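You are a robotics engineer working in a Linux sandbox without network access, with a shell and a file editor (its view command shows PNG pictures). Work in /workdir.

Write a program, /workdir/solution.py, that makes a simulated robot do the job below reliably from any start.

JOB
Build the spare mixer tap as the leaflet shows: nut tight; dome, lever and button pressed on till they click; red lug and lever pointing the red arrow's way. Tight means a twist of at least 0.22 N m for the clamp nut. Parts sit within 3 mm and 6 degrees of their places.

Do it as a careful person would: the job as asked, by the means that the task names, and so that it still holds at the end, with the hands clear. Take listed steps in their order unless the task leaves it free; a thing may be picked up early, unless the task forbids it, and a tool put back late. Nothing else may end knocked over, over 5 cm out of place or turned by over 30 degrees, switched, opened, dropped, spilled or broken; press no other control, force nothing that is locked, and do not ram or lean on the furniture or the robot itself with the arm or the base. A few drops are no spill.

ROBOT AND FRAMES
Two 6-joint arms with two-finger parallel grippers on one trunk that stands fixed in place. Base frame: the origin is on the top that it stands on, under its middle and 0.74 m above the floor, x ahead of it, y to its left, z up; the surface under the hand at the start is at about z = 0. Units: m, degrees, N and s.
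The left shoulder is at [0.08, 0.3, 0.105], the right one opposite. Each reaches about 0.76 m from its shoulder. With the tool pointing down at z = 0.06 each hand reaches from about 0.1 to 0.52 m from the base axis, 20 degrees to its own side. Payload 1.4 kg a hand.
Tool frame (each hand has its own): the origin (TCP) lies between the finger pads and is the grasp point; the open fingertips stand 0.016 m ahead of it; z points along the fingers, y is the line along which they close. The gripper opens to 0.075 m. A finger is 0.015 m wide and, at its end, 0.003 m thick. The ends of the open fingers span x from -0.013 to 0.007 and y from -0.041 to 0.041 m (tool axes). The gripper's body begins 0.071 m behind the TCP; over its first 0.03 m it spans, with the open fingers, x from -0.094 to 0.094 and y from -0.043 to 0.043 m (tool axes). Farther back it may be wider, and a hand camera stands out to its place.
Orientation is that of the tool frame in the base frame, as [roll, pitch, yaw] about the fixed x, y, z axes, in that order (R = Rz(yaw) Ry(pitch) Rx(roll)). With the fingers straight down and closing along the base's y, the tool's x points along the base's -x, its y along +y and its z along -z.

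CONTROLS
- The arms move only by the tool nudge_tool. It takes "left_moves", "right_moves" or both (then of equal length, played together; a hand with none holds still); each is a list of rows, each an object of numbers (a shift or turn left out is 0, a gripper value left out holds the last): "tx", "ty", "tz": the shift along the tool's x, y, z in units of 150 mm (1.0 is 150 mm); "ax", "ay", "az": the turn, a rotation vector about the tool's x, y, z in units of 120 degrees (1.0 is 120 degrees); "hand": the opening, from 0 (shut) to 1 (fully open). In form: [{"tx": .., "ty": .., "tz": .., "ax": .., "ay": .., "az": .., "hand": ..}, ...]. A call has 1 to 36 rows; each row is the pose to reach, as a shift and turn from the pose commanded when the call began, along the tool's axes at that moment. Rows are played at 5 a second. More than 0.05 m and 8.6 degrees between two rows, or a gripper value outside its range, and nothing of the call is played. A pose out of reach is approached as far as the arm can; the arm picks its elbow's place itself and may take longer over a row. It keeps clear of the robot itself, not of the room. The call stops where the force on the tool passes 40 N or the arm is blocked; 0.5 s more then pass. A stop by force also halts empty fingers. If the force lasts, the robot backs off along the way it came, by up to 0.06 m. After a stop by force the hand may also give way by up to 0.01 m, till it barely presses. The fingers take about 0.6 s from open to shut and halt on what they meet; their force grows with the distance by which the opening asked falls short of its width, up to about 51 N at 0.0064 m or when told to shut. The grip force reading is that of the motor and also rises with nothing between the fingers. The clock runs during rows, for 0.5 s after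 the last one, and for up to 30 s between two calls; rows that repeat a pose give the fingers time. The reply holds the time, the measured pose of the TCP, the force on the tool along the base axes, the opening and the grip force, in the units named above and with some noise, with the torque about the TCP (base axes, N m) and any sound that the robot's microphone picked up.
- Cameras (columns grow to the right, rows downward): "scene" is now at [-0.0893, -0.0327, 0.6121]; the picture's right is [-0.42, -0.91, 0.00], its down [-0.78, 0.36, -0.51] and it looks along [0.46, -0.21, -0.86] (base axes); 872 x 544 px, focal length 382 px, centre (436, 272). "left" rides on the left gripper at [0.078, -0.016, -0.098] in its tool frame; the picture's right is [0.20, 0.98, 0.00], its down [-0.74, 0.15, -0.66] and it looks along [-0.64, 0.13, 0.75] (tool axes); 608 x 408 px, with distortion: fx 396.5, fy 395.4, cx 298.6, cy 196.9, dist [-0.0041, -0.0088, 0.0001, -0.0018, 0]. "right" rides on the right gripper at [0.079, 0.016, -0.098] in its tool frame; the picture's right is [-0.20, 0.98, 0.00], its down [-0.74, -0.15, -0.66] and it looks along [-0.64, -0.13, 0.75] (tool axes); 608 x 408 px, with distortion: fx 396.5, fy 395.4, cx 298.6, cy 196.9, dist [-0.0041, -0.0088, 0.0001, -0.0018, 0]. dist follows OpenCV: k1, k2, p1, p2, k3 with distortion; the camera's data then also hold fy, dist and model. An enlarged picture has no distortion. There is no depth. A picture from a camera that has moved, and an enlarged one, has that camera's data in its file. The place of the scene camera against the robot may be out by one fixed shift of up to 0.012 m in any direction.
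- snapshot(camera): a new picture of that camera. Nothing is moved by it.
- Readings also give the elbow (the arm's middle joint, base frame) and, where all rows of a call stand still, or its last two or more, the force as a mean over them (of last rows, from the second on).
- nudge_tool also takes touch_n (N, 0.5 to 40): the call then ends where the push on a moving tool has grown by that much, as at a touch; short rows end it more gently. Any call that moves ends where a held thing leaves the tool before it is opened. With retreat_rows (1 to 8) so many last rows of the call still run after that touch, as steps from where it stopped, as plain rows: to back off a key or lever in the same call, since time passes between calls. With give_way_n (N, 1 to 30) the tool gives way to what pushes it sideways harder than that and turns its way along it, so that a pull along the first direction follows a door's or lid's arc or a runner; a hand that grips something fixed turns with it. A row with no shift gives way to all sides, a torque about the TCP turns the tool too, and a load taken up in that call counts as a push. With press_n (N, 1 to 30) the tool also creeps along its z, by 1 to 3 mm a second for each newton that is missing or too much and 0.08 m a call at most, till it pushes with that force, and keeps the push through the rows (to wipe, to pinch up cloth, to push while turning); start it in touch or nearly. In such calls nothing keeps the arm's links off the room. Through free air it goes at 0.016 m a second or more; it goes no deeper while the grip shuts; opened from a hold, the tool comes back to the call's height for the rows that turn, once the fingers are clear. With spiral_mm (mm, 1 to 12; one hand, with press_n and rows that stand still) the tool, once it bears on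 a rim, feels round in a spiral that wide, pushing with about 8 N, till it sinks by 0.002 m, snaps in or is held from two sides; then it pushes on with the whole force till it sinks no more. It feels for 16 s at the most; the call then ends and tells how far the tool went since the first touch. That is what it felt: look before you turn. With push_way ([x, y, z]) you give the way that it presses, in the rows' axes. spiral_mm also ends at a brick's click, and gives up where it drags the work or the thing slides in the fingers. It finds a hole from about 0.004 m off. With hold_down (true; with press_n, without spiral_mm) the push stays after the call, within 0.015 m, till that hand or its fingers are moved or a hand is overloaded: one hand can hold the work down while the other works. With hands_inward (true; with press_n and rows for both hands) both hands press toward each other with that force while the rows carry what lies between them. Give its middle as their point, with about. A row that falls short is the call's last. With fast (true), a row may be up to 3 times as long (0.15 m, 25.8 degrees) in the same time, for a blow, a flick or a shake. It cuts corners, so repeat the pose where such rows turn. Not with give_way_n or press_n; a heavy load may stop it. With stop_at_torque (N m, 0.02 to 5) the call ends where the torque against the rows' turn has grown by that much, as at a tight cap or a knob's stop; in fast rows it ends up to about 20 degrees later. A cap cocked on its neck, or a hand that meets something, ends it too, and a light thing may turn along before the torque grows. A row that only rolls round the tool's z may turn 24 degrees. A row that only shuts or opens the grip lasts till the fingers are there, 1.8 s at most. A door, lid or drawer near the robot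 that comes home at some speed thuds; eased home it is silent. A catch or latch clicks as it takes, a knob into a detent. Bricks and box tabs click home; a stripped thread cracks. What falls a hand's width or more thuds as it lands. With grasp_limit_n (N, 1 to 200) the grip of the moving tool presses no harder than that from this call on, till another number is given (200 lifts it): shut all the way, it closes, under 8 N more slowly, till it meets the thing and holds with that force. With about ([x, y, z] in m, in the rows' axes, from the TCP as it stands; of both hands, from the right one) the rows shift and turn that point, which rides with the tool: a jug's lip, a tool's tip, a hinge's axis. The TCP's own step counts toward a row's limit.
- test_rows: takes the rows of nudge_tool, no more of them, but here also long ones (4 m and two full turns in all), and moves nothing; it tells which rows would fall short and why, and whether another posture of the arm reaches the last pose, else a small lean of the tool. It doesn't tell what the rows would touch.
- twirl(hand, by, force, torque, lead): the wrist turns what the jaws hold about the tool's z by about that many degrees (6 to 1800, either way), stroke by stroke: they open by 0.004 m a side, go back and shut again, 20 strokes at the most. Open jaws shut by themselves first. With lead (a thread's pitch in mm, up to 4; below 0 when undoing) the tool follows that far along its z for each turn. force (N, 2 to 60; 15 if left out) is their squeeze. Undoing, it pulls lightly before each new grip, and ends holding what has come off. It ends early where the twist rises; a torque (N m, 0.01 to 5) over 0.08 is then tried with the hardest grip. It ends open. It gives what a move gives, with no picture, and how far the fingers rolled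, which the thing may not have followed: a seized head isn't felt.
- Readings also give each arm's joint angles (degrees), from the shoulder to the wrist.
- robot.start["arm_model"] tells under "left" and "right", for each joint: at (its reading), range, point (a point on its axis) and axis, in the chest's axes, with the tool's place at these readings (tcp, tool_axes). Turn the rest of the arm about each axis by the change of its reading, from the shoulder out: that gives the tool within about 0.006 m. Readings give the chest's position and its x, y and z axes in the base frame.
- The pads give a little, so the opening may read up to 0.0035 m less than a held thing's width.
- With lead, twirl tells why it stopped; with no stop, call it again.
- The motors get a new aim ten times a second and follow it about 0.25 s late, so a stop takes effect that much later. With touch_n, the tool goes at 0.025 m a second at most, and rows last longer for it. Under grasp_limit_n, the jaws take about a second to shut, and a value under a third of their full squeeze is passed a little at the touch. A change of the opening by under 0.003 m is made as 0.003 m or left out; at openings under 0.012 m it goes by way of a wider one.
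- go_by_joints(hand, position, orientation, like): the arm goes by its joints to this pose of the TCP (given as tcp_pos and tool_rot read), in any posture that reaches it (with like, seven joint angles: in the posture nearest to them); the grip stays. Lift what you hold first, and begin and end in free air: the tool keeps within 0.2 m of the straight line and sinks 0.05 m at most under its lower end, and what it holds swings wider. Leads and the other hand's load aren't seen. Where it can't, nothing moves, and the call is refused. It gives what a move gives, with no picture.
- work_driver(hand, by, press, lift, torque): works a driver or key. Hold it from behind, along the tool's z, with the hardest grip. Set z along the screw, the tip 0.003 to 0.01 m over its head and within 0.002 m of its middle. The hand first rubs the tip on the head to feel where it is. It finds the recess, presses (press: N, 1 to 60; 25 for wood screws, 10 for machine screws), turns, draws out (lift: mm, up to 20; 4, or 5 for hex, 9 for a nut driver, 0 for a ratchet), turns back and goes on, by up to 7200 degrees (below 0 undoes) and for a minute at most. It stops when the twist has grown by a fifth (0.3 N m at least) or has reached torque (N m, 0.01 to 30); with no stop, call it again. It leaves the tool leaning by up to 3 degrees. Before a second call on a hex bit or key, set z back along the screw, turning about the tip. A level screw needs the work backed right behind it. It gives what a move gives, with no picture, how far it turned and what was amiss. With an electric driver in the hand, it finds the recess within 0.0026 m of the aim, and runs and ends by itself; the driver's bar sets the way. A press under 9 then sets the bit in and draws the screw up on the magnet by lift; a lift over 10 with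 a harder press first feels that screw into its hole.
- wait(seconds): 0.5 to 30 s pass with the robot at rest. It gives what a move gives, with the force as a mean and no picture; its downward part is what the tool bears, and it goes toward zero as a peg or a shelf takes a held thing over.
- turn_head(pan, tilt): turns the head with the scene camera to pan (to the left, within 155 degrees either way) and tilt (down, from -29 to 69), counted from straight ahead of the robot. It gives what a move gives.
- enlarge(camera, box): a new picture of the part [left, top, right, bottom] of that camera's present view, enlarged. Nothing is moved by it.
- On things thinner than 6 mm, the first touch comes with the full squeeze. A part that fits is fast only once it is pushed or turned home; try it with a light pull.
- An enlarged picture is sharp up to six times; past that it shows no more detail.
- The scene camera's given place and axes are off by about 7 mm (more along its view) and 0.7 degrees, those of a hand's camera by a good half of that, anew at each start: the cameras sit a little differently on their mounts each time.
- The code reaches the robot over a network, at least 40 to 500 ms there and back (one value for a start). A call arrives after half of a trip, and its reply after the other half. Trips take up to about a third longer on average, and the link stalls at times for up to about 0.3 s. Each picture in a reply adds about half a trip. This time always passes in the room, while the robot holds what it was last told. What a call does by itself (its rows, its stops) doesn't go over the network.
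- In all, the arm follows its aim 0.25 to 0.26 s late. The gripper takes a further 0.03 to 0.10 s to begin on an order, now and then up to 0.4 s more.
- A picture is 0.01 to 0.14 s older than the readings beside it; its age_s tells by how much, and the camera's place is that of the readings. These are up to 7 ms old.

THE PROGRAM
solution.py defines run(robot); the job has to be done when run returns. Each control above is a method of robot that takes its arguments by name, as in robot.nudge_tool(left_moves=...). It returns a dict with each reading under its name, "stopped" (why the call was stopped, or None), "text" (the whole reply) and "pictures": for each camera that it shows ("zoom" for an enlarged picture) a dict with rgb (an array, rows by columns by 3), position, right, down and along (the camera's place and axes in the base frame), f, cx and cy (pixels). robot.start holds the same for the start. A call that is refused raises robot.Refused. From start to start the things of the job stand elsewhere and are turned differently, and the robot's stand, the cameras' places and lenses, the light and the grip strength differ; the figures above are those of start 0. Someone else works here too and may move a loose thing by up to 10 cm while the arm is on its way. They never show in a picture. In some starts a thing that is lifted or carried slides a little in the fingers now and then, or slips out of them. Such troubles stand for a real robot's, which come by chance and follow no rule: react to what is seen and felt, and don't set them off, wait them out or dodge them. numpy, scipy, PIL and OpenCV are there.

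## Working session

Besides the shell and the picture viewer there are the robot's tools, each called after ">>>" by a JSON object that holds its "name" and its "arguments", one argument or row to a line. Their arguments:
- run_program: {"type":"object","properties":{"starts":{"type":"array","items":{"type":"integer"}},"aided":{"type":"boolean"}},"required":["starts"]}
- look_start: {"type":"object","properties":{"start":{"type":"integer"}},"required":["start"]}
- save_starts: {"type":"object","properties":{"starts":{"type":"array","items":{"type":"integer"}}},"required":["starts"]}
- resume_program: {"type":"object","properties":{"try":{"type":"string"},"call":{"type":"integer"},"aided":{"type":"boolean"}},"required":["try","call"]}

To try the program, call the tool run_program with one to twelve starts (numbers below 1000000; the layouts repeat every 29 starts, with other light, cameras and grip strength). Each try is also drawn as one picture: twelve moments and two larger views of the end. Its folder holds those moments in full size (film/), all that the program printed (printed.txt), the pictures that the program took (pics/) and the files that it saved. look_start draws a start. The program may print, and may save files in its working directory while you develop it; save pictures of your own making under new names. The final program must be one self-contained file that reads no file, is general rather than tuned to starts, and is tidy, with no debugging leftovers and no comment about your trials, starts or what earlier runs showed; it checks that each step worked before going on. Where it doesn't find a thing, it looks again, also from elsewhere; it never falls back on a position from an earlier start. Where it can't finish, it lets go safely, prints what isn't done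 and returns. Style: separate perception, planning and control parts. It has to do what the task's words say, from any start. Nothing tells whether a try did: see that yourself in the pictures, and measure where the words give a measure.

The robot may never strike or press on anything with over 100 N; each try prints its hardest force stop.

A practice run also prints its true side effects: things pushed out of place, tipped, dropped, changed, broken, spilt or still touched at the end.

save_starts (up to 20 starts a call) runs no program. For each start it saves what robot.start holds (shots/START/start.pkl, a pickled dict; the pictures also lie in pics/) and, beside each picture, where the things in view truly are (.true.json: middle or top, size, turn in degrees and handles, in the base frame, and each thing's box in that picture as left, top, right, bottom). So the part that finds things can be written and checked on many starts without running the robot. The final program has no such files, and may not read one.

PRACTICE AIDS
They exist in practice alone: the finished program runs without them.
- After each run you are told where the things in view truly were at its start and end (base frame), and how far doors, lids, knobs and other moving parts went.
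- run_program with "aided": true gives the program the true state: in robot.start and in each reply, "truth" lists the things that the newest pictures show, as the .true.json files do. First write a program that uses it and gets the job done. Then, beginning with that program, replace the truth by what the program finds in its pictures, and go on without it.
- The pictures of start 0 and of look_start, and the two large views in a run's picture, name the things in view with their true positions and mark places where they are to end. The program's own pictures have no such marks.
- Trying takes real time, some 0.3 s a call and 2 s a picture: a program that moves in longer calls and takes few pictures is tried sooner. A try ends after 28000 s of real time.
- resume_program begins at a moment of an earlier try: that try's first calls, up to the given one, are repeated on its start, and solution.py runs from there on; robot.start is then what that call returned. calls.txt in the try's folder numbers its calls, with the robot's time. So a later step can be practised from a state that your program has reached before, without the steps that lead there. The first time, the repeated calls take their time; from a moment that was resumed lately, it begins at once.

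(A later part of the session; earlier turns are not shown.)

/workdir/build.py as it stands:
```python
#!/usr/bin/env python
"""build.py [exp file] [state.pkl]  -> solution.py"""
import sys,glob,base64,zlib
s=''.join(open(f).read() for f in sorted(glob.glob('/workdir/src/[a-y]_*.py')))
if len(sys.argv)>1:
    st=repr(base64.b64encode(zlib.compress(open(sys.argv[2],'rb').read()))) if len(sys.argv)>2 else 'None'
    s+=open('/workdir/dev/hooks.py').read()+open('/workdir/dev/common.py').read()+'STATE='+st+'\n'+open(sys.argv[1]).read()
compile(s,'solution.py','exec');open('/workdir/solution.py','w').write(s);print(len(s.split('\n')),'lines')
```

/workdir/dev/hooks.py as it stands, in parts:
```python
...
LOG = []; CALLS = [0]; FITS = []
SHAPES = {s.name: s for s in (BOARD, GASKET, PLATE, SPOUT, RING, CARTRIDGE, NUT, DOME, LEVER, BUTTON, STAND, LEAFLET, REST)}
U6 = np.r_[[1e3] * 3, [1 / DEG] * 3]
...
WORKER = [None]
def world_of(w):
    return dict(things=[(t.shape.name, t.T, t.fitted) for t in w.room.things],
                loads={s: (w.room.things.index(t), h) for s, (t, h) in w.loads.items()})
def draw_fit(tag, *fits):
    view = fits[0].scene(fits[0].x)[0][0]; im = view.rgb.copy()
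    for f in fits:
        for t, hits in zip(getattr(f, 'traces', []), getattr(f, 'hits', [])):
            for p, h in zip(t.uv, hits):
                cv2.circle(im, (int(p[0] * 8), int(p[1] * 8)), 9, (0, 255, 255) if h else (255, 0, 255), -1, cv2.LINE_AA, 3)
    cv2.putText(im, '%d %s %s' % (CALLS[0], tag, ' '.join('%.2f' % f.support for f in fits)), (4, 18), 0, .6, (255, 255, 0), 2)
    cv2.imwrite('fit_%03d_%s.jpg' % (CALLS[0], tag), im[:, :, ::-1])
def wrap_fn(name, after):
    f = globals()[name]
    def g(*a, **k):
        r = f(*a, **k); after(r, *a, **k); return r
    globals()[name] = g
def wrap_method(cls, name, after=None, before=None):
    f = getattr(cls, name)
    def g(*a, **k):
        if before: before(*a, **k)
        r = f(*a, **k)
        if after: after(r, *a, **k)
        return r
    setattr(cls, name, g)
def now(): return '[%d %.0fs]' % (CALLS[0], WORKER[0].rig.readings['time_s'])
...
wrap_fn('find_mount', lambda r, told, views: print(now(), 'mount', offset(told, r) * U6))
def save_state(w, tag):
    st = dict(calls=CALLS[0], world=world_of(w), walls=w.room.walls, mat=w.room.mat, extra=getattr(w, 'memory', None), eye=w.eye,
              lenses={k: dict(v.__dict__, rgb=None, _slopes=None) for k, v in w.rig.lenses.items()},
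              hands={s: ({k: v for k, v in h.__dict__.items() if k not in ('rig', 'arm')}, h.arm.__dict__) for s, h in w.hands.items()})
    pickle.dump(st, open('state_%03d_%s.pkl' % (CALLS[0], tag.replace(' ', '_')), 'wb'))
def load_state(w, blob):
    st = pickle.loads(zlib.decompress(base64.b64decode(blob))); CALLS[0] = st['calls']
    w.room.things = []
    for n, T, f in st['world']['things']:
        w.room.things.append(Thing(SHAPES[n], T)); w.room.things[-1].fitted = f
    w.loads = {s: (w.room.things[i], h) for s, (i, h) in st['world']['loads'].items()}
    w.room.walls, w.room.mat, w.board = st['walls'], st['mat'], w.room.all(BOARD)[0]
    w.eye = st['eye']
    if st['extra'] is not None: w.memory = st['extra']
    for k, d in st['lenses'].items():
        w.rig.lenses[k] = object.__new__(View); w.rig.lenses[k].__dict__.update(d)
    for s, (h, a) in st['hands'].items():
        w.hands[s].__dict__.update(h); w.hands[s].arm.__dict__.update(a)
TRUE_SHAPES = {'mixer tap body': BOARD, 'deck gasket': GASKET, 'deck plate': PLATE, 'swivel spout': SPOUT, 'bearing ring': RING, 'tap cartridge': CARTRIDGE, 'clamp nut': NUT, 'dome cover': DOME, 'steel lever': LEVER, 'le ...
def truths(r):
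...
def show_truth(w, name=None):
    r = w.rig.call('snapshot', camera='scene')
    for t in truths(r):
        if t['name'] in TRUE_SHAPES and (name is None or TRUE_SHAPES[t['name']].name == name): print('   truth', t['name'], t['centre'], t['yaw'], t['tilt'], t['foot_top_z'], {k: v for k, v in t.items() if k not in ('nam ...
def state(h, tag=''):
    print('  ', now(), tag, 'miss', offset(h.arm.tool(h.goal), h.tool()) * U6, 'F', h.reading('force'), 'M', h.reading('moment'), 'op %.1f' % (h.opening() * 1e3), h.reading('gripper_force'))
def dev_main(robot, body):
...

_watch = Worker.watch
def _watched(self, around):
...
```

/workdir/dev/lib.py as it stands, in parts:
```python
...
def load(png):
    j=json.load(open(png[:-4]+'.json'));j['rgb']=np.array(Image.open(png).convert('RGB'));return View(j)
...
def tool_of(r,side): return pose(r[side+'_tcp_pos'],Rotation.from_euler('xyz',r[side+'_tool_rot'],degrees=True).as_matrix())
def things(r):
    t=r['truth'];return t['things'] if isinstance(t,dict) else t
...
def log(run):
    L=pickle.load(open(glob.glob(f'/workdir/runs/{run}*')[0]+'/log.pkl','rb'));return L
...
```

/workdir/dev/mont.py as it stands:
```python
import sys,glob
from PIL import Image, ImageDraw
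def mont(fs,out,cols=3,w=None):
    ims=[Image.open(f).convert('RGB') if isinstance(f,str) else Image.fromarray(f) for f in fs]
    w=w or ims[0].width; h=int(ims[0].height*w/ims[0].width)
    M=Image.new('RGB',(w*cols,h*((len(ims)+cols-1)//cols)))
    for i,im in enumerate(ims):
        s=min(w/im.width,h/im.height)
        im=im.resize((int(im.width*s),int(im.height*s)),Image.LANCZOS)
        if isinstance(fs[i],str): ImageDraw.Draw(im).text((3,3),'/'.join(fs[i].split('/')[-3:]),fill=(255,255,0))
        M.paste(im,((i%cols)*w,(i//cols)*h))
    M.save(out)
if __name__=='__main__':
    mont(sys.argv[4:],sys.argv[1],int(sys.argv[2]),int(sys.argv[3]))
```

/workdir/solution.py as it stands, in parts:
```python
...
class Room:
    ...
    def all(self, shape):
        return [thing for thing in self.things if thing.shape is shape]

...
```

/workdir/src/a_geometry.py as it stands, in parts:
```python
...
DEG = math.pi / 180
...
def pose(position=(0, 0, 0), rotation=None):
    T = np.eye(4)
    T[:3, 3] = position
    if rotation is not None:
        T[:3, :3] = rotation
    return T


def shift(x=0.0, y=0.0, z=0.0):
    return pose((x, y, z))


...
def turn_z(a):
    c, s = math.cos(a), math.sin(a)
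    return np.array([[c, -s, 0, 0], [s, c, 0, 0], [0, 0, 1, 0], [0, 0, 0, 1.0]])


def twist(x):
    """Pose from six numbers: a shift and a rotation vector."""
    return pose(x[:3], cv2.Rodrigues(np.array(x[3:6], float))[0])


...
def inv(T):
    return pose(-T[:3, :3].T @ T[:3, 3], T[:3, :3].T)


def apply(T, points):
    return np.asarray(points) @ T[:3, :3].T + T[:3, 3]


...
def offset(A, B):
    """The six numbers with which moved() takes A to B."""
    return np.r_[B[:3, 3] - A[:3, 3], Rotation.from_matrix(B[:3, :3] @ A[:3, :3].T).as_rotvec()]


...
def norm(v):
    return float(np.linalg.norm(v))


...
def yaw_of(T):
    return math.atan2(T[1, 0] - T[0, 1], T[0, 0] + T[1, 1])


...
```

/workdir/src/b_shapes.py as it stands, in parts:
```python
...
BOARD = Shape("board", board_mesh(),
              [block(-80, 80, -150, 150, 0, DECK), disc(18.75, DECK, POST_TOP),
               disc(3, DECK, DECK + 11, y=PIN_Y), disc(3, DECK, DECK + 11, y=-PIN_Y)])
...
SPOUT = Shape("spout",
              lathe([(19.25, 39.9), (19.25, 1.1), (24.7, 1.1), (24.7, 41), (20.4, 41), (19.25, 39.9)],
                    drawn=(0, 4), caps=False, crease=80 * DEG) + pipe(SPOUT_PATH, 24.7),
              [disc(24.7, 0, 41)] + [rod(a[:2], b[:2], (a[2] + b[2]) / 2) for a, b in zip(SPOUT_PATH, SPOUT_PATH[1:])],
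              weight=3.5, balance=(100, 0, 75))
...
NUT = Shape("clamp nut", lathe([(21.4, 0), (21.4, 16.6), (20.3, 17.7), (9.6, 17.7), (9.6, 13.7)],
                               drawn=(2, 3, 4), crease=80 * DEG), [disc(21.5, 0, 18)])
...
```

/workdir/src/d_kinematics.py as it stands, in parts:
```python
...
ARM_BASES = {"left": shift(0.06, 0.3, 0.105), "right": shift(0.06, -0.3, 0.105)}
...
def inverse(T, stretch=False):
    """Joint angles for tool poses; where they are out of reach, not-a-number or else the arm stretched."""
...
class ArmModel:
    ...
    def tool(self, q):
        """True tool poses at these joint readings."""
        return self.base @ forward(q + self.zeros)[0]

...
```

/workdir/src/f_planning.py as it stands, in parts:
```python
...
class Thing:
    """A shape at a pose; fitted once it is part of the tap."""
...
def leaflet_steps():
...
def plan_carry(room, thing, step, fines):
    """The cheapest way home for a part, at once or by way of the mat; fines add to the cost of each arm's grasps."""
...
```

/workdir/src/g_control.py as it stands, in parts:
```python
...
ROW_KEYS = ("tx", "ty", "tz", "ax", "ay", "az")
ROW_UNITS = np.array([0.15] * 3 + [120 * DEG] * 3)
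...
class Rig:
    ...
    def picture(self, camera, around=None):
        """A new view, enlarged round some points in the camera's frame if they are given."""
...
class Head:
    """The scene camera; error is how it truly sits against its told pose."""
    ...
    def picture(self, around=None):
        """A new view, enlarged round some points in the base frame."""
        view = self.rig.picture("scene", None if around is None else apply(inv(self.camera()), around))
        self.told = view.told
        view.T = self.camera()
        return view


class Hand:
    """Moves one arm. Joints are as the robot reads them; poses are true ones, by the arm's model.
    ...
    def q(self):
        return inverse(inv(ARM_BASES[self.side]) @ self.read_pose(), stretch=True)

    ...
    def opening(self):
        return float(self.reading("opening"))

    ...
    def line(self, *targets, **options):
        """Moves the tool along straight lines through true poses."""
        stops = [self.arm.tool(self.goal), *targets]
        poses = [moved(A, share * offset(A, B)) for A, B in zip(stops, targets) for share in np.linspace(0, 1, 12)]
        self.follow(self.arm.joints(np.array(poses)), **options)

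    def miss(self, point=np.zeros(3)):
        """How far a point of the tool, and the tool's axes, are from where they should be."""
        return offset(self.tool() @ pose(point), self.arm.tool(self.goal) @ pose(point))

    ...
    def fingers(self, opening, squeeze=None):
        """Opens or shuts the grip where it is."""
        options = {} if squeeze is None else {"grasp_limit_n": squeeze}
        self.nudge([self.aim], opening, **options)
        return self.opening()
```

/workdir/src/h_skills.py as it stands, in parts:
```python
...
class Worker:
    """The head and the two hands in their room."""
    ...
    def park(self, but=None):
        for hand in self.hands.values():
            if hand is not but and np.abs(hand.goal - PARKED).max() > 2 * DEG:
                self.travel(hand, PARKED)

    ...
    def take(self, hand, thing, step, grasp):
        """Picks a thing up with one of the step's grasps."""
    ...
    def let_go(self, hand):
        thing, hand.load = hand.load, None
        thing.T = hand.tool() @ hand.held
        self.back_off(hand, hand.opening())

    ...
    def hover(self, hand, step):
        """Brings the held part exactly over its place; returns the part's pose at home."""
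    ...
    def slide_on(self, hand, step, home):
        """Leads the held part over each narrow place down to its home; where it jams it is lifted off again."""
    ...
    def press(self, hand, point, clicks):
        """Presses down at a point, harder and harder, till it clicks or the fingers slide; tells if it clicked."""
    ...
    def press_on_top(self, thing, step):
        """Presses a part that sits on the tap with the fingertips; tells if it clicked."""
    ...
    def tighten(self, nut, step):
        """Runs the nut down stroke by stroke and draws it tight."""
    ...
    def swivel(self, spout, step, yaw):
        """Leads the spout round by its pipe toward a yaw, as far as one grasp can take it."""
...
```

```bash
cd /workdir; python - <<'EOF'
s=open('dev/hooks.py').read()
s=s.replace('''                loads={s: (w.room.things.index(t), h) for s, (t, h) in w.loads.items()})''','''                loads={s: (w.room.things.index(h.load), h.held) for s, h in w.hands.items() if h.load in w.room.things})''')
i=s.index('def save_state');j=s.index('TRUE_SHAPES = ')
s=s[:i]+'''def save_state(w, tag):
    st = dict(calls=CALLS[0], world=world_of(w), walls=w.room.walls, mat=w.room.mat, head={k: v for k, v in w.head.__dict__.items() if k != 'rig'},
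              lenses={k: dict(v.__dict__, rgb=None, _slopes=None) for k, v in w.rig.lenses.items()},
              hands={s: ({k: v for k, v in h.__dict__.items() if k not in ('rig', 'arm', 'load')}, h.arm.__dict__) for s, h in w.hands.items()})
    pickle.dump(st, open('state_%03d_%s.pkl' % (CALLS[0], tag.replace(' ', '_')), 'wb'))
def load_state(w, blob):
    st = pickle.loads(zlib.decompress(base64.b64decode(blob))); CALLS[0] = st['calls']
    w.room.things = [Thing(SHAPES[n], T, f) for n, T, f in st['world']['things']]
    w.room.walls, w.room.mat, w.room.board = st['walls'], st['mat'], w.room.all(BOARD, True)[0]
    for k, d in st['lenses'].items():
        w.rig.lenses[k] = object.__new__(View); w.rig.lenses[k].__dict__.update(d)
    if 'head' in st: w.head.__dict__.update(st['head'])
    else: w.head.told = w.rig.lenses['scene'].told; w.head.error = inv(w.head.told) @ st['eye']
    for s, (h, a) in st['hands'].items():
        w.hands[s].__dict__.update(h); w.hands[s].arm.__dict__.update(a)
    for s, (i, h) in st['world']['loads'].items(): w.hands[s].load, w.hands[s].held = w.room.things[i], h
'''+s[j:]
i=s.index('_watch = Worker.watch')
s=s[:i]+'''_watch = Head.picture
def _watched(self, around=None):
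    v = _watch(self, around); v.n = CALLS[0]; w = WORKER[0]
    LOG[-1].update(C=v.T, side='scene', world=world_of(w), tools={s: (h.tool(), h.opening()) for s, h in w.hands.items()}, qs={s: h.q() for s, h in w.hands.items()})
    return v
Head.picture = _watched
wrap_fn('locate_held',lambda r,*a:(print(now(),'held %.2f'%r[1].support,r[1].count,r[1].x*U6),draw_fit('held',r[1])))
wrap_fn('locate_fit',lambda r,v,b,*a:print(now(),'tap',offset(b@shift(z=.13),r[0]@shift(z=.13))*U6,r[1] is not None))
wrap_method(Hand,'settle',lambda r,h,*a,**k:state(h,'settled'))
wrap_method(Hand,'fingers',lambda r,h,*a,**k:state(h,'fingers'))
def wrap_static(name,after):
    f=getattr(Worker,name)
    def g(*a,**k):
        r=f(*a,**k);after(r,*a,**k);return r
    setattr(Worker,name,staticmethod(g))
wrap_static('lower',lambda r,h,T,*a,**k:state(h,'lower to %.1f lag %.1f'%(T[2,3]*1e3,r*1e3)))
wrap_static('wiggle',lambda r,h,T,*a,**k:state(h,'WIGGLE at %.1f lag %.1f'%(T[2,3]*1e3,r*1e3)))
wrap_static('draw_tight',lambda r,h,*a,**k:state(h,'draw_tight %s'%r))
_follow=Hand.follow
def _followed(self,path,push=0.0,*a,**k):
    _follow(self,path,push,*a,**k)
    if np.linalg.norm((push+np.zeros(6))[:3])>5 or 'stop_at_torque' in k: state(self,'push %.0f'%np.linalg.norm(push[:3]))
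Hand.follow=_followed
'''
open('dev/hooks.py','w').write(s)
open('dev/common.py','w').write('')
EOF
cat > dev/exp6.py <<'EOF'
def ramp(hand,axis):
    hand.fingers(0.0,60);t0=hand.tool();hand.line(t0)
    for a in (2,4,6,8,10,12,15,18,22,26,30):
        hand.line(pose(axis)@turn_z(-a*DEG)@pose(-axis)@t0,pace=.2,hold=2)
        state(hand,'asked %d got %.1f'%(a,-yaw_of(hand.tool()@inv(t0))/DEG));show_truth(WORKER[0],'clamp nut')
        if abs(hand.miss()[5])>5.5*DEG:break
    return True
Worker.draw_tight=staticmethod(ramp)
def fetch(w,step):
    thing=w.room.all(step.shape)[0]
    p=plan_carry(w.room,thing,step,dict(left=0,right=0));h=w.hands[p.side]
    print('==',step.shape.name,p.side,p.cost,p.spot is not None,p.grasp)
    w.park(but=h);w.take(h,thing,step,p.grasp)
    return h,thing
def body(w):
    steps=leaflet_steps()
    nut=w.room.all(NUT)[0];nut.fitted=True
    w.tighten(nut,steps[6]);nut.T[2,3]=.117;show_truth(w,'clamp nut')
    for step in steps[7:]:
        save_state(w,step.shape.name)
        h,thing=fetch(w,step);c=w.rig.clicks
        home=w.hover(h,step);save_state(w,'hover')
        w.slide_on(h,step,home);show_truth(w,step.shape.name)
        ok=w.press(h,home[:3,3],c);w.let_go(h);thing.fitted=True;thing.T=home;show_truth(w,step.shape.name)
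        if not ok: print('top',w.press_on_top(thing,step));show_truth(w,step.shape.name)
        w.park();w.head.picture(apply(w.room.board.T,(0,0,.14))+CORNERS*.05)
    sp=w.room.all(SPOUT,True)[0];save_state(w,'swivel');show_truth(w,'spout')
    for y in (40*DEG,0):
        w.swivel(sp,steps[3],y);show_truth(w)
    w.park()
def run(robot): dev_main(robot,body)
EOF
python build.py dev/exp6.py runs/013_start28/state_284_nuton.pkl
```

```text
1981 lines
```

>>> {"name": "resume_program", "arguments": {
  "try": "013_start28",
  "call": 284,
  "aided": true
}}

```text
start 28: the program ran to its end; ended at 573 s after 96 calls; force stops 0; side effects: mixer dome is still touched; picture: runs/014_start28/film.png
truly, at the start (base frame, m): mixer tap body middle [0.308, 0.118, 0.064], turned -88.0 degrees; deck gasket middle [0.264, 0.379, 0.016], turned -19.0 degrees; deck plate middle [0.294, 0.466, 0.02], turned -19.0 degrees; bearing ring middle [0.449, 0.122, 0.004], turned -176.0 degrees; swivel spout middle [0.511, -0.219, 0.077], turned -21.0 degrees; bearing ring middle [0.222, -0.285, 0.004], turned 108.0 degrees; tap cartridge middle [0.091, 0.009, 0.026], turned -30.0 degrees; clamp nut middle [0.392, -0.14, 0.009], turned 124.0 degrees; dome cover middle [0.318, -0.276, 0.013], turned 69.0 degrees; steel lever middle [0.279, -0.365, 0.017], turned 81.0 degrees; lever button middle [0.466, -0.062, 0.005], turned -25.0 degrees; spout stand middle [0.513, -0.213, 0.029], turned -111.0 degrees; plate rest middle [0.279, 0.423, 0.007], turned -109.0 degrees; leaflet middle [0.595, 0.16, 0.133], turned -88.0 degrees
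truly, at the end (base frame, m): mixer tap body middle [0.308, 0.118, 0.064], turned -88.0 degrees; deck gasket middle [0.309, 0.119, 0.043], turned -88.0 degrees; deck plate middle [0.307, 0.119, 0.051], turned -88.0 degrees; bearing ring middle [0.308, 0.118, 0.06], turned 166.0 degrees; swivel spout middle [0.371, 0.178, 0.125], turned 133.0 degrees; bearing ring middle [0.308, 0.118, 0.11], turned -117.0 degrees; tap cartridge middle [0.306, 0.119, 0.131], turned -91.0 degrees; clamp nut middle [0.308, 0.118, 0.126], turned 111.0 degrees; dome cover middle [0.304, 0.117, 0.175], turned 132.0 degrees; lever button middle [0.466, -0.062, 0.005], turned -25.0 degrees; leaflet middle [0.595, 0.16, 0.133], turned -88.0 degrees; plate rest middle [0.279, 0.423, 0.007], turned -109.0 degrees; spout stand middle [0.512, -0.213, 0.029], turned -110.0 degrees
s [-0.49 -0.5  -0.2  -0.43  0.14  0.6 ] F [0.1 0.2 1. ] M [ 0.02  0.02 -0.02] op 64.4 0.1
   [358 539s] settled miss [-0.52  0.24 -1.27 -0.18  0.24  0.15] F [-0.2 -0.7  0. ] M [-0.03 -0.01 -0.02] op 64.4 0.0
   [359 541s] fingers miss [-1.22  0.94 -1.18  0.08  0.14  0.1 ] F [-0.3 -0.4  0. ] M [-0.01 -0.04  0.05] op 49.7 49.7
[362 547s] held 0.74 259 [-0.01 -0.36  0.14  0.11  0.41 -0.19]
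[362 547s] tap [-1.53  0.31  1.9   0.03  0.03  0.07] True
   [365 551s] settled miss [ 0.08 -2.75 -0.62 -0.2   0.31 -0.15] F [-1.6 -2.4 -2.2] M [-0.04 -0.02  0.02] op 49.7 50.4
[366 551s] held 0.76 265 [ 0.    0.    0.03 -0.03  0.04  0.02]
[366 551s] tap [ 0.85 -0.98  1.03 -0.03  0.03  0.03] True
   [369 555s] settled miss [-0.17 -1.46 -2.76 -0.45  0.23 -0.18] F [ 0.  -0.2 -1. ] M [-0.02 -0.02 -0.01] op 49.7 50.2
[370 555s] held 0.75 264 [ 0.01 -0.02 -0.04 -0.09 -0.08 -0.09]
[370 555s] tap [ 0.18 -0.09  1.5   0.1   0.01 -0.03] True
   [372 558s] settled miss [ 0.14 -0.04 -1.65 -0.24  0.1  -0.18] F [-0.2  0.2 -1. ] M [-0.02  0.02  0.03] op 49.7 50.2
[373 558s] held 0.71 248 [-0.03  0.03  0.04  0.04 -0.02  0.  ]
[373 558s] tap [-0.87 -0.08  1.88  0.02  0.02  0.01] True
   [374 560s] lower to 139.9 lag -2.8 miss [-3.78 -3.89 -2.74 -0.73  0.26 -0.11] F [0.8 0.8 2.3] M [-0.01 -0.01 -0.01] op 49.7 49.7
   [375 562s] lower to 127.9 lag 8.0 miss [-3.9  -3.17  7.99  0.5  -0.4   0.02] F [ 0.8 -0.7  3.8] M [ 0.    0.04 -0.01] op 49.7 49.2
   [376 563s] lower to 127.9 lag 5.7 miss [-3.38 -2.02  5.67  0.37 -0.43 -0.04] F [-2.3 -4.4  1.6] M [ 0.07 -0.09 -0.01] op 49.7 50.0
   [377 566s] WIGGLE at 127.9 lag 6.0 miss [-3.38 -1.71  5.97  0.25 -0.45  0.21] F [-1.1 -1.5  4.8] M [ 0.09 -0.04 -0.02] op 49.7 49.5
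   [378 567s] lower to 127.9 lag 6.0 miss [-3.38 -1.71  5.97  0.25 -0.45  0.21] F [ 0.3 -0.3  4.9] M [ 0.09 -0.05 -0.05] op 49.7 50.0
   [379 571s] WIGGLE at 127.9 lag 6.0 miss [-3.69 -1.62  5.94  0.4  -0.81  0.36] F [-1.1 -2.7  2.1] M [ 0.08 -0.05  0.01] op 49.7 49.8
   [380 573s] lower to 165.4 lag -2.3 miss [-3.43 -1.12 -2.28 -0.65  0.22  0.39] F [-0.6 -0.3 -1. ] M [ 0.02  0.02 -0.01] op 49.7 49.4
Traceback (most recent call last):
  File "solution.py", line 1922, in dev_main
    try: body(w)
         ~~~~^^^
  File "solution.py", line 1972, in body
    w.slide_on(h,step,home);show_truth(w,step.shape.name)
    ~~~~~~~~~~^^^^^^^^^^^^^
  File "solution.py", line 1737, in slide_on
    raise Trouble(f"the {step.shape.name} did not slide on")
<run_path>.Trouble: the dome did not slide on
```

```bash
cd /workdir; cut -c1-190 runs/014_start28/printed.txt | head -90
```

```text
[287 388s] locate 0.75 257 [-1.57 -0.63  0.91 -0.19  0.19 -0.  ]
   [288 390s] settled miss [-0.25  0.21 -1.07  0.38  0.3   0.05] F [0.6 0.9 0.2] M [-0.04  0.   -0.01] op 59.5 0.1
   [289 391s] settled miss [ 0.34  0.23 -0.99  0.29  0.26  0.03] F [ 0.4 -0.8  1.4] M [0. 0. 0.] op 59.5 0.1
   [290 393s] fingers miss [ 0.13  1.03 -1.42  0.18  0.08 -0.12] F [ 2.3 -1.5  0.9] M [0.26 0.15 0.02] op 43.4 29.6
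   [291 398s] push 3 miss [ 1.8   2.07 -2.07  0.61 -0.06  0.21] F [-1.8  2.1  0.8] M [-0.05 -0.3  -0.03] op 43.4 29.4
   [292 399s] fingers miss [ 1.4   2.38 -2.91  0.82  0.21  0.22] F [-1.   0.9  1.1] M [ 0.05 -0.04 -0.01] op 55.4 0.1
   [294 405s] fingers miss [ 0.81  1.12 -0.47  0.26  0.11  0.3 ] F [-0.2  0.   1.4] M [-0.14 -0.1  -0.01] op 42.9 30.1
   [295 410s] push 3 miss [ 1.45  0.68 -0.92  0.4  -0.26  0.18] F [-1.3  0.5  2.4] M [-0.11 -0.25 -0.01] op 43.0 30.3
   [296 411s] fingers miss [-0.07  1.08 -2.63  0.22  0.24  0.04] F [-0.5  0.2  0.2] M [0.   0.01 0.01] op 54.9 0.1
   [298 417s] fingers miss [ 0.24  0.54 -0.57  0.26  0.11  0.2 ] F [ 0.4  0.4 -0.4] M [-0.05 -0.06  0.02] op 43.2 33.3
   [299 422s] push 3 miss [ 1.91  1.97 -0.98  0.5  -0.35  0.2 ] F [-0.2 -0.3  2.8] M [-0.02 -0.34  0.03] op 43.2 33.4
   [300 423s] fingers miss [ 0.93  1.39 -1.69  0.41 -0.14 -0.15] F [-0.8 -0.1  0.9] M [ 0.03 -0.02  0.01] op 55.1 0.0
   [302 429s] fingers miss [ 0.26  0.35 -0.64  0.32  0.03  0.1 ] F [ 0.5 -0.5  1.4] M [-0.04 -0.04  0.01] op 42.8 32.1
   [303 434s] push 3 miss [ 1.36  1.2  -0.86  0.6  -0.46  0.13] F [-2.1 -0.3  1.2] M [ 0.04 -0.1   0.06] op 42.8 32.6
   [304 434s] fingers miss [ 0.65  2.3  -1.9   0.81 -0.18  0.24] F [-0.6 -0.1  0.3] M [-0.01 -0.04  0.03] op 54.9 0.1
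   [306 440s] fingers miss [-0.25  0.65 -0.56  0.18  0.07  0.08] F [ 0.   0.  -0.5] M [-0.05  0.   -0.03] op 43.2 32.0
   [307 446s] push 3 miss [ 1.05  1.8  -0.98  0.81 -0.17 -0.06] F [-1.2  0.4  1.9] M [ 0.05 -0.22  0.1 ] op 43.2 32.3
   [308 447s] fingers miss [ 1.25  1.8  -0.97  0.81 -0.16 -0.06] F [-0.5  0.1  0.1] M [ 0.04 -0.03  0.02] op 55.3 0.0
   [310 452s] fingers miss [ 0.04  0.95 -1.14  0.18  0.08 -0.02] F [-0.3 -0.1 -0.5] M [ 0.05  0.08 -0.04] op 43.2 33.5
   [311 458s] push 3 miss [ 2.11  2.1  -1.67  0.71 -0.16  0.04] F [-1.5  1.1  0.8] M [ 0.1  -0.21  0.04] op 43.2 33.8
   [312 459s] fingers miss [ 1.64  1.61 -1.68  0.71 -0.16 -0.06] F [-1.1 -0.5  0. ] M [-0.01 -0.04  0.05] op 55.1 0.0
   [314 466s] fingers miss [ 0.54  1.05 -0.59  0.32  0.04  0.  ] F [-0.8  1.4 -0.9] M [-0.2  -0.15  0.03] op 43.6 29.4
   [315 471s] push 3 miss [ 1.75  1.11 -1.42  0.5  -0.36  0.21] F [1.3 0.1 5.1] M [ 0.08 -0.04  0.02] op 43.6 30.0
   [316 472s] fingers miss [ 1.55  1.41 -1.69  0.61 -0.27  0.27] F [ 0.2 -0.5  0.1] M [0.   0.   0.02] op 55.5 0.1
   [318 478s] fingers miss [ 0.45  0.86 -0.38  0.32  0.03  0.1 ] F [ 0.6 -0.3 -0.7] M [-0.01 -0.02 -0.03] op 43.2 33.7
   [319 484s] push 3 miss [ 1.25  1.1  -0.82  0.4  -0.24 -0.02] F [-2.8  1.   1.3] M [-0.05 -0.44 -0.04] op 43.2 32.6
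   [320 485s] fingers miss [ 0.66 -0.08 -2.74  0.22  0.16 -0.44] F [-1.   0.8 -0.3] M [-0.02 -0.03 -0.03] op 55.3 0.0
   [322 491s] fingers miss [ 0.13  1.05 -0.11  0.1   0.01  0.16] F [-0.2 -1.2  0. ] M [0.26 0.19 0.05] op 43.3 33.8
  [323 494.7] stopped in row 16 (left hand): the torque grew by the amount asked; the commanded pose is now the measured one stopped in row 16 (left hand): the torque grew by the amount aske
   [324 496s] fingers miss [-0.39 -0.4  -0.11 -0.03  0.09 -0.13] F [ 1.1 -0.1  1.2] M [-0.06  0.27 -0.09] op 43.2 49.2
   [326 499s] asked 2 got 0.3 miss [ 0.1  -0.26 -0.2   0.    0.02  1.7 ] F [-0.7  0.6  0.1] M [-0.03 -0.11  0.15] op 43.2 48.8
   truth clamp nut [0.308, 0.118, 0.126] 120.0 0 [0.117, 0.135] {}
   [328 501s] asked 4 got 1.6 miss [-0.11 -0.42 -0.19  0.    0.1   2.39] F [ 0.1 -0.6 -0.5] M [-0.03  0.18  0.24] op 43.2 48.9
   truth clamp nut [0.308, 0.118, 0.126] 119.0 0 [0.117, 0.135] {}
   [330 503s] asked 6 got 3.4 miss [-0.12 -0.28 -0.29 -0.06  0.09  2.61] F [-2.1  0.3  0.4] M [ 0.01 -0.17  0.3 ] op 43.2 48.7
   truth clamp nut [0.308, 0.118, 0.126] 117.0 0 [0.117, 0.135] {}
   [332 505s] asked 8 got 4.8 miss [-0.12 -0.24 -0.29 -0.13  0.06  3.23] F [-1.7  0.5 -0.9] M [-0.02 -0.13  0.37] op 43.2 49.4
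   truth clamp nut [0.308, 0.118, 0.126] 116.0 0 [0.117, 0.135] {}
   [334 507s] asked 10 got 6.4 miss [-0.22 -0.09 -0.3  -0.18 -0.04  3.58] F [-0.9 -0.2 -0.2] M [ 0.03 -0.12  0.45] op 43.2 48.7
   truth clamp nut [0.308, 0.118, 0.126] 114.0 0 [0.117, 0.135] {}
   [336 509s] asked 12 got 8.1 miss [-0.33 -0.34 -0.4  -0.29  0.14  3.94] F [-2.6 -0.5  0.4] M [ 0.09 -0.4   0.56] op 43.2 49.4
   truth clamp nut [0.308, 0.118, 0.126] 113.0 0 [0.117, 0.135] {}
   [338 512s] asked 15 got 10.2 miss [-0.78 -0.36 -0.15 -0.2   0.49  4.77] F [-0.6 -0.7  0.5] M [-0.04  0.28  0.56] op 43.2 49.3
   truth clamp nut [0.308, 0.118, 0.126] 112.0 0 [0.117, 0.135] {}
   [340 514s] asked 18 got 14.1 miss [-0.84  0.14 -0.2  -0.14  0.55  3.89] F [-3.4 -1.5  0.1] M [ 0.02 -0.35  0.52] op 43.2 49.5
   truth clamp nut [0.308, 0.118, 0.126] 112.0 0 [0.117, 0.135] {}
   [342 516s] asked 22 got 18.7 miss [-0.7  -0.31 -0.27 -0.17  0.46  3.27] F [-1.8 -0.4  0.3] M [ 0.  -0.3  0.4] op 43.0 48.2
   truth clamp nut [0.308, 0.118, 0.126] 112.0 0 [0.117, 0.135] {}
   [344 519s] asked 26 got 22.3 miss [-0.59 -0.67 -0.19 -0.44  0.52  3.7 ] F [-1.3 -1.2  0.8] M [ 0.03 -0.16  0.46] op 42.8 47.1
   truth clamp nut [0.308, 0.118, 0.126] 111.0 0 [0.117, 0.135] {}
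   [346 521s] asked 30 got 25.4 miss [-0.57 -0.82 -0.15 -0.48  0.85  4.65] F [ 0.2 -1.7  1.2] M [ 0.01 -0.19  0.65] op 42.6 47.2
   truth clamp nut [0.308, 0.118, 0.126] 111.0 0 [0.117, 0.135] {}
   [349 524s] fingers miss [ 0.68 -0.31  0.39 -0.09  0.08  0.38] F [-1.  -0.8 -0.2] M [-0.01 -0.02  0.  ] op 58.8 0.0
   truth clamp nut [0.308, 0.118, 0.126] 111.0 0 [0.117, 0.135] {}
== dome right 0.4257594633050037 False 434
[354 534s] locate 0.77 275 [ 1.72 -2.46  2.25 -0.45 -0.16  0.  ]
   [355 536s] settled miss [-0.49 -0.5  -0.2  -0.43  0.14  0.6 ] F [0.1 0.2 1. ] M [ 0.02  0.02 -0.02] op 64.4 0.1
   [358 539s] settled miss [-0.52  0.24 -1.27 -0.18  0.24  0.15] F [-0.2 -0.7  0. ] M [-0.03 -0.01 -0.02] op 64.4 0.0
   [359 541s] fingers miss [-1.22  0.94 -1.18  0.08  0.14  0.1 ] F [-0.3 -0.4  0. ] M [-0.01 -0.04  0.05] op 49.7 49.7
[362 547s] held 0.74 259 [-0.01 -0.36  0.14  0.11  0.41 -0.19]
[362 547s] tap [-1.53  0.31  1.9   0.03  0.03  0.07] True
   [365 551s] settled miss [ 0.08 -2.75 -0.62 -0.2   0.31 -0.15] F [-1.6 -2.4 -2.2] M [-0.04 -0.02  0.02] op 49.7 50.4
[366 551s] held 0.76 265 [ 0.    0.    0.03 -0.03  0.04  0.02]
[366 551s] tap [ 0.85 -0.98  1.03 -0.03  0.03  0.03] True
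   [369 555s] settled miss [-0.17 -1.46 -2.76 -0.45  0.23 -0.18] F [ 0.  -0.2 -1. ] M [-0.02 -0.02 -0.01] op 49.7 50.2
[370 555s] held 0.75 264 [ 0.01 -0.02 -0.04 -0.09 -0.08 -0.09]
[370 555s] tap [ 0.18 -0.09  1.5   0.1   0.01 -0.03] True
   [372 558s] settled miss [ 0.14 -0.04 -1.65 -0.24  0.1  -0.18] F [-0.2  0.2 -1. ] M [-0.02  0.02  0.03] op 49.7 50.2
[373 558s] held 0.71 248 [-0.03  0.03  0.04  0.04 -0.02  0.  ]
[373 558s] tap [-0.87 -0.08  1.88  0.02  0.02  0.01] True
   [374 560s] lower to 139.9 lag -2.8 miss [-3.78 -3.89 -2.74 -0.73  0.26 -0.11] F [0.8 0.8 2.3] M [-0.01 -0.01 -0.01] op 49.7 49.7
   [375 562s] lower to 127.9 lag 8.0 miss [-3.9  -3.17  7.99  0.5  -0.4   0.02] F [ 0.8 -0.7  3.8] M [ 0.    0.04 -0.01] op 49.7 49.2
   [376 563s] lower to 127.9 lag 5.7 miss [-3.38 -2.02  5.67  0.37 -0.43 -0.04] F [-2.3 -4.4  1.6] M [ 0.07 -0.09 -0.01] op 49.7 50.0
   [377 566s] WIGGLE at 127.9 lag 6.0 miss [-3.38 -1.71  5.97  0.25 -0.45  0.21] F [-1.1 -1.5  4.8] M [ 0.09 -0.04 -0.02] op 49.7 49.5
   [378 567s] lower to 127.9 lag 6.0 miss [-3.38 -1.71  5.97  0.25 -0.45  0.21] F [ 0.3 -0.3  4.9] M [ 0.09 -0.05 -0.05] op 49.7 50.0
   [379 571s] WIGGLE at 127.9 lag 6.0 miss [-3.69 -1.62  5.94  0.4  -0.81  0.36] F [-1.1 -2.7  2.1] M [ 0.08 -0.05  0.01] op 49.7 49.8
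   [380 573s] lower to 165.4 lag -2.3 miss [-3.43 -1.12 -2.28 -0.65  0.22  0.39] F [-0.6 -0.3 -1. ] M [ 0.02  0.02 -0.01] op 49.7 49.4
Traceback (most recent call last):
  File "solution.py", line 1922, in dev_main
    try: body(w)
         ~~~~^^^
  File "solution.py", line 1972, in body
    w.slide_on(h,step,home);show_truth(w,step.shape.name)
    ~~~~~~~~~~^^^^^^^^^^^^^
  File "solution.py", line 1737, in slide_on
    raise Trouble(f"the {step.shape.name} did not slide on")
<run_path>.Trouble: the dome did not slide on
```

View /workdir/runs/014_start28/film.png

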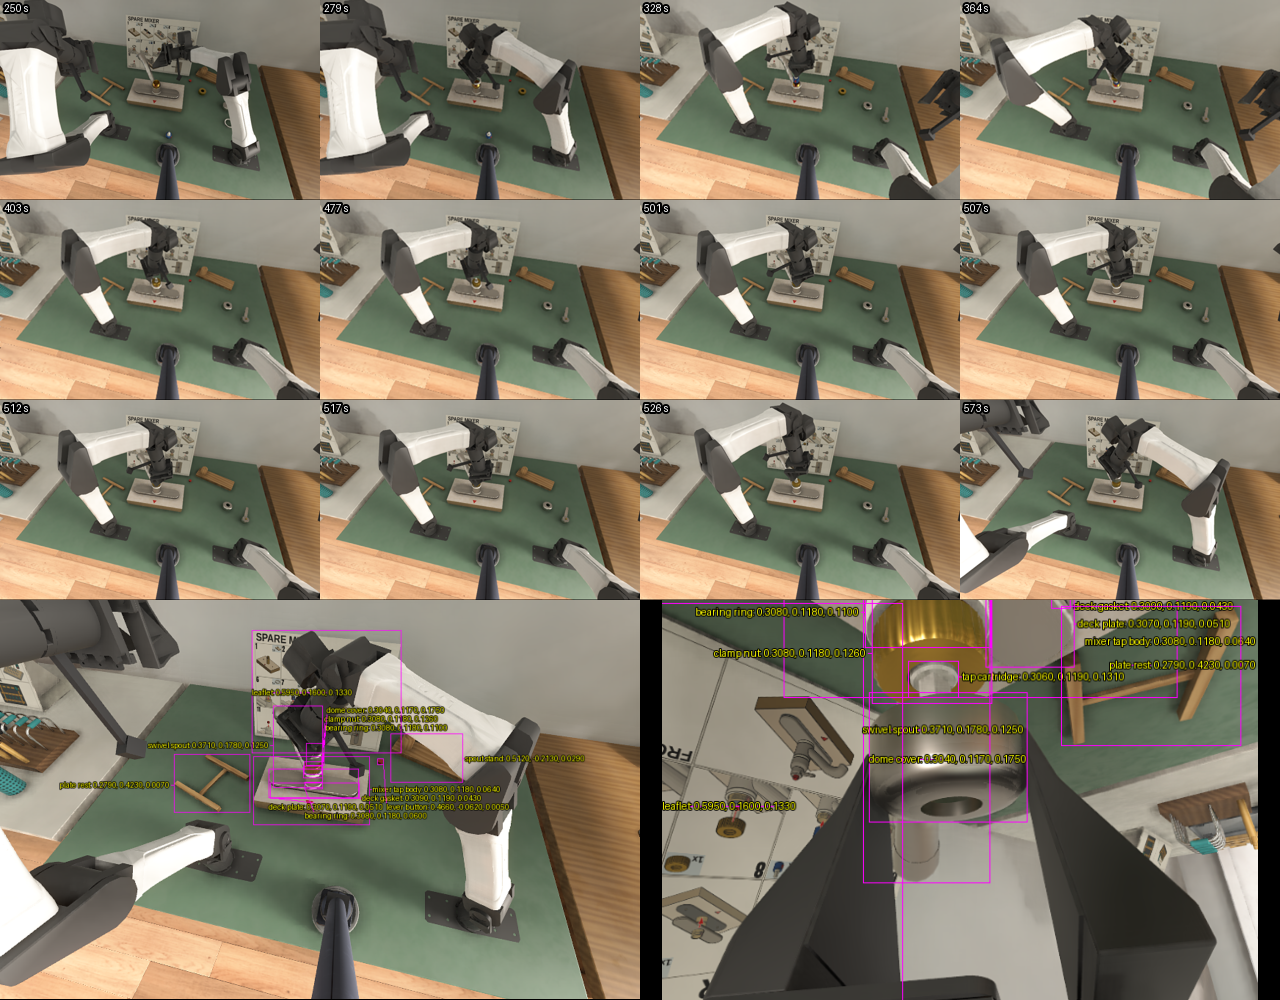

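```bash
cd /workdir/dev; cat > v.py <<'EOF'
from lib import *
np.set_printoptions(precision=2,suppress=True,linewidth=200)
L=log('014_start28');side='right'
st=pickle.load(open('/workdir/runs/013_start28/state_284_nuton.pkl','rb'));aim=st['hands'][side][0]['aim'];B=inv(ARM_BASES[side]);pc=None
for e in L:
    rows=e['args'].get(side+'_moves')
    m=inverse(B@tool_of(e['r'],side),True)
    if rows:
        aim=aim@twist(np.array([rows[-1][k] for k in ROW_KEYS])*ROW_UNITS);c=inverse(B@aim,True)
    if e['n']>=360:print(e['n'],e['name'][:5],len(rows or []),'%.1f'%e['r']['time_s'],'dcmd',(c-pc)/DEG,'meas-cmd',(m-c)/DEG)
    if rows:pc=c
EOF
python v.py
```

```text
Traceback (most recent call last):
  File "/workdir/dev/v.py", line 7, in <module>
    m=inverse(B@tool_of(e['r'],side),True)
                ~~~~~~~^^^^^^^^^^^^^
  File "/workdir/dev/lib.py", line 57, in tool_of
    def tool_of(r,side): return pose(r[side+'_tcp_pos'],Rotation.from_euler('xyz',r[side+'_tool_rot'],degrees=True).as_matrix())
                                     ~^^^^^^^^^^^^^^^^^
KeyError: 'right_tcp_pos'
```

```bash
cd /workdir/dev; sed -i "s/^    m=inverse(B@tool_of/    if side+'_tcp_pos' not in e['r']:continue\n    m=inverse(B@tool_of/" v.py; python v.py; python -c "
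from lib import *
L=log('014_start28');print([(e['name'],list(e['r'].keys())) for e in L if e['name']!='nudge_tool'][:1])"
```

```text
360 nudge 5 542.3 dcmd [-0.08 -2.8  -4.68  7.5   0.04 -0.2 ] meas-cmd [ 0.47  0.28  0.31  0.29 -0.16 -0.31]
361 nudge 18 546.6 dcmd [ 52.12  53.96 -96.82  42.53   6.28 -10.28] meas-cmd [ 0.33 -0.93  1.96 -0.87 -0.12 -0.04]
363 nudge 4 548.7 dcmd [ 0.17 -2.85  6.92 -4.97  0.11  0.51] meas-cmd [ 0.33  0.02  1.32 -0.27 -0.01 -0.41]
364 nudge 2 549.9 dcmd [-0.48  0.21 -1.54  0.49 -0.21  0.42] meas-cmd [ 0.77 -0.49  1.99 -0.61 -0.19 -0.24]
365 nudge 2 550.9 dcmd [-0.44  0.62 -0.18  0.61  0.18 -0.17] meas-cmd [ 0.53 -0.96  2.13 -0.82 -0.   -0.24]
367 nudge 2 552.6 dcmd [-0.03 -0.12  1.03 -0.62  0.09 -0.48] meas-cmd [ 0.64 -0.8   1.75 -0.6  -0.2  -0.12]
368 nudge 2 553.7 dcmd [-0.17  0.28 -0.75  0.11  0.    0.08] meas-cmd [ 0.49 -0.82  2.1  -0.65  0.16 -0.3 ]
369 nudge 2 554.8 dcmd [ 0.15  0.02  0.    0.05 -0.36  0.18] meas-cmd [ 0.45 -0.84  2.01 -0.65  0.07 -0.21]
371 nudge 2 556.4 dcmd [ 0.32 -0.01  0.24  0.02 -0.18  0.26] meas-cmd [ 0.28 -0.63  1.51 -0.4   0.21 -0.44]
372 nudge 2 557.5 dcmd [ 0.04 -0.1  -0.47 -0.19 -0.03  0.17] meas-cmd [ 0.3  -0.43  1.48 -0.33  0.08 -0.28]
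374 nudge 7 560.2 dcmd [ 0.31 -2.64 11.57 -7.01 -0.1   0.05] meas-cmd [ 0.4  -1.01  0.94 -0.54 -0.04 -0.17]
375 nudge 4 561.7 dcmd [ 0.05 -0.66  3.79 -3.13 -0.01  0.02] meas-cmd [ 0.38 -1.93  0.32 -0.39  0.06 -0.22]
376 nudge 4 563.1 dcmd [ 0.    0.5   0.36  0.74 -0.04 -0.01] meas-cmd [ 0.44 -2.09 -0.06 -1.36 -0.04 -0.16]
377 nudge 10 565.8 dcmd [ 0.12  0.29 -0.31  0.23  0.16 -0.36] meas-cmd [ 0.35 -2.17 -0.17 -1.27 -0.16 -0.04]
378 nudge 2 566.9 dcmd [-0.  0. -0.  0.  0. -0.] meas-cmd [ 0.35 -2.17 -0.17 -1.27 -0.16 -0.04]
379 nudge 15 570.6 dcmd [ 0.    0.07 -0.07  0.04  0.06 -0.04] meas-cmd [ 0.46 -2.63  0.59 -1.93 -0.41 -0.14]
380 nudge 8 572.9 dcmd [ -0.12   2.08 -14.25   9.2    0.15  -0.11] meas-cmd [ 0.37 -0.4   0.79  0.03 -0.11 -0.09]
[('enlarge', ['stopped', 'text', '3.51 times; it has an f, cx and cy of its own', 'truth'])]
```

```bash
cd /workdir/dev; sed -i "s/^    if rows:$/    if e['r']['stopped']:print('reset',offset(aim,tool_of(e['r'],side))*U6);aim=tool_of(e['r'],side)\n    if rows:/; s/e\['n'\]>=360/rows and e['n']>=350/" v.py; python v.py | head -22
```

```text
reset [ 0.25  2.29 -0.44 -0.29  0.2   1.01]
353 nudge 14 533.9 dcmd [  8.97  12.26  74.56 -40.94  -4.8    7.49] meas-cmd [-0.62  0.13 -0.18  0.01  0.2  -0.13]
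355 nudge 5 535.8 dcmd [ -1.48   9.33   2.64 -12.16   0.37  -1.7 ] meas-cmd [-0.37 -0.13 -0.46  0.3  -0.07  0.04]
356 nudge 2 536.9 dcmd [ 0.01  0.37  0.51 -0.88 -0.    0.01] meas-cmd [-0.45 -0.13 -0.33  0.27 -0.11 -0.03]
357 nudge 2 538.0 dcmd [ 0.   -0.03 -0.12 -0.1   0.15  0.72] meas-cmd [-0.38  0.17 -0.3   0.19 -0.2  -0.16]
358 nudge 2 539.1 dcmd [-0.08 -0.3  -0.03  0.08  0.09  0.13] meas-cmd [-0.21  0.44 -0.24  0.13 -0.33 -0.22]
359 nudge 1 540.6 dcmd [0. 0. 0. 0. 0. 0.] meas-cmd [-0.18  0.15 -0.04  0.09 -0.16 -0.02]
360 nudge 5 542.3 dcmd [-0.04 -2.8  -4.69  7.51  0.02 -0.17] meas-cmd [-0.13  0.36  0.1   0.23 -0.13  0.18]
361 nudge 18 546.6 dcmd [ 52.48  53.5  -95.53  41.86   6.35  -9.82] meas-cmd [-0.63 -0.38  0.46 -0.27 -0.16 -0.01]
363 nudge 4 548.7 dcmd [ 0.17 -2.73  6.67 -4.83  0.11  0.52] meas-cmd [-0.63  0.45  0.07  0.2  -0.06 -0.38]
364 nudge 2 549.9 dcmd [-0.48  0.19 -1.5   0.47 -0.21  0.42] meas-cmd [-0.19 -0.05  0.7  -0.13 -0.23 -0.21]
365 nudge 2 550.9 dcmd [-0.44  0.62 -0.17  0.6   0.18 -0.17] meas-cmd [-0.43 -0.51  0.83 -0.33 -0.04 -0.2 ]
367 nudge 2 552.6 dcmd [-0.03 -0.11  1.01 -0.6   0.09 -0.48] meas-cmd [-0.32 -0.37  0.48 -0.12 -0.24 -0.09]
368 nudge 2 553.7 dcmd [-0.17  0.27 -0.73  0.1   0.    0.08] meas-cmd [-0.46 -0.38  0.8  -0.15  0.12 -0.26]
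369 nudge 2 554.8 dcmd [ 0.15  0.02  0.    0.05 -0.36  0.18] meas-cmd [-0.51 -0.39  0.71 -0.15  0.03 -0.18]
371 nudge 2 556.4 dcmd [ 0.32 -0.    0.24  0.02 -0.18  0.26] meas-cmd [-0.67 -0.19  0.21  0.1   0.17 -0.4 ]
372 nudge 2 557.5 dcmd [ 0.04 -0.11 -0.46 -0.19 -0.03  0.17] meas-cmd [-0.66  0.02  0.18  0.17  0.04 -0.25]
374 nudge 7 560.2 dcmd [ 0.31 -2.51 11.31 -6.88 -0.1   0.05] meas-cmd [-0.56 -0.7  -0.09 -0.17 -0.09 -0.14]
375 nudge 4 561.7 dcmd [ 0.05 -0.63  3.73 -3.1  -0.01  0.02] meas-cmd [-0.58 -1.65 -0.66 -0.05  0.01 -0.19]
376 nudge 4 563.1 dcmd [ 0.    0.5   0.36  0.73 -0.04 -0.01] meas-cmd [-0.52 -1.81 -1.04 -1.01 -0.08 -0.13]
377 nudge 10 565.8 dcmd [ 0.12  0.29 -0.3   0.22  0.16 -0.36] meas-cmd [-0.62 -1.89 -1.16 -0.92 -0.21 -0.01]
378 nudge 2 566.9 dcmd [-0.  0. -0.  0.  0.  0.] meas-cmd [-0.62 -1.89 -1.16 -0.92 -0.21 -0.01]
```

```bash
cd /workdir/dev; cat > v.py <<'EOF'
from lib import *
np.set_printoptions(precision=2,suppress=True,linewidth=200)
L=[e for e in log('011_start28')]
print(open('/workdir/runs/013_start28/calls.txt').read()[:200]);print(L[0]['n'],L[-1]['n'])
for r in ('012_start28','013_start28','014_start28'):
    M=log(r);print(r,M[0]['n'],M[-1]['n'],[e['n'] for e in M if e['r']['stopped'] or 'reach' in e['r']['text']])
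start=pickle.load(open('/workdir/shots/28/start.pkl','rb'))
def run(L,side,aim,both):
    B=inv(ARM_BASES[side]);pc=inverse(B@aim,True);out=[];sg=np.zeros(6)
    for e in L:
        rows=e['args'].get(side+'_moves')
        if side+'_tcp_pos' not in e['r']:continue
        M=tool_of(e['r'],side)
        if rows:
            P=[aim@twist(np.array([r[k] for k in ROW_KEYS])*ROW_UNITS) for r in rows];aim=P[-1]
            C=inverse(B@np.array(P),True);d=np.diff(np.vstack([pc,C]),axis=0);pc=C[-1]
            for s in d: sg=np.clip(sg+s/(.2*DEG),-1,1)
            if len(rows)>8 and not e['r']['stopped']:out.append((e['n'],(inverse(B@M,True)-pc)/DEG+.2*sg,pc/DEG))
        if e['r']['stopped'] and (rows or both):aim=M
    return out
for side in ('left','right'):
    print(side)
    for n,r,q in run(L,side,tool_of(start,side),False):print(n,r,q.round())
EOF
python v.py
```

```text
1 2.6 s nudge_tool
2 5.3 s nudge_tool
3 5.4 s enlarge
4 6.1 s enlarge
5 7.4 s nudge_tool
6 7.5 s snapshot
7 8.9 s nudge_tool
8 9.1 s snapshot
9 13.8 s nudge_tool
10 14.0 s snapshot
11 18.7 s nudge_too
1 176Traceback (most recent call last):
  File "/workdir/dev/v.py", line 6, in <module>
    M=log(r);print(r,M[0]['n'],M[-1]['n'],[e['n'] for e in M if e['r']['stopped'] or 'reach' in e['r']['text']])
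  File "/workdir/dev/lib.py", line 97, in log
    L=pickle.load(open(glob.glob(f'/workdir/runs/{run}*')[0]+'/log.pkl','rb'));return L
                  ~~~~^^^^^^^^^^^^^^^^^^^^^^^^^^^^^^^^^^^^^^^^^^^^^^^^^^^^^^^
FileNotFoundError: [Errno 2] No such file or directory: '/workdir/runs/012_start28/log.pkl'
```

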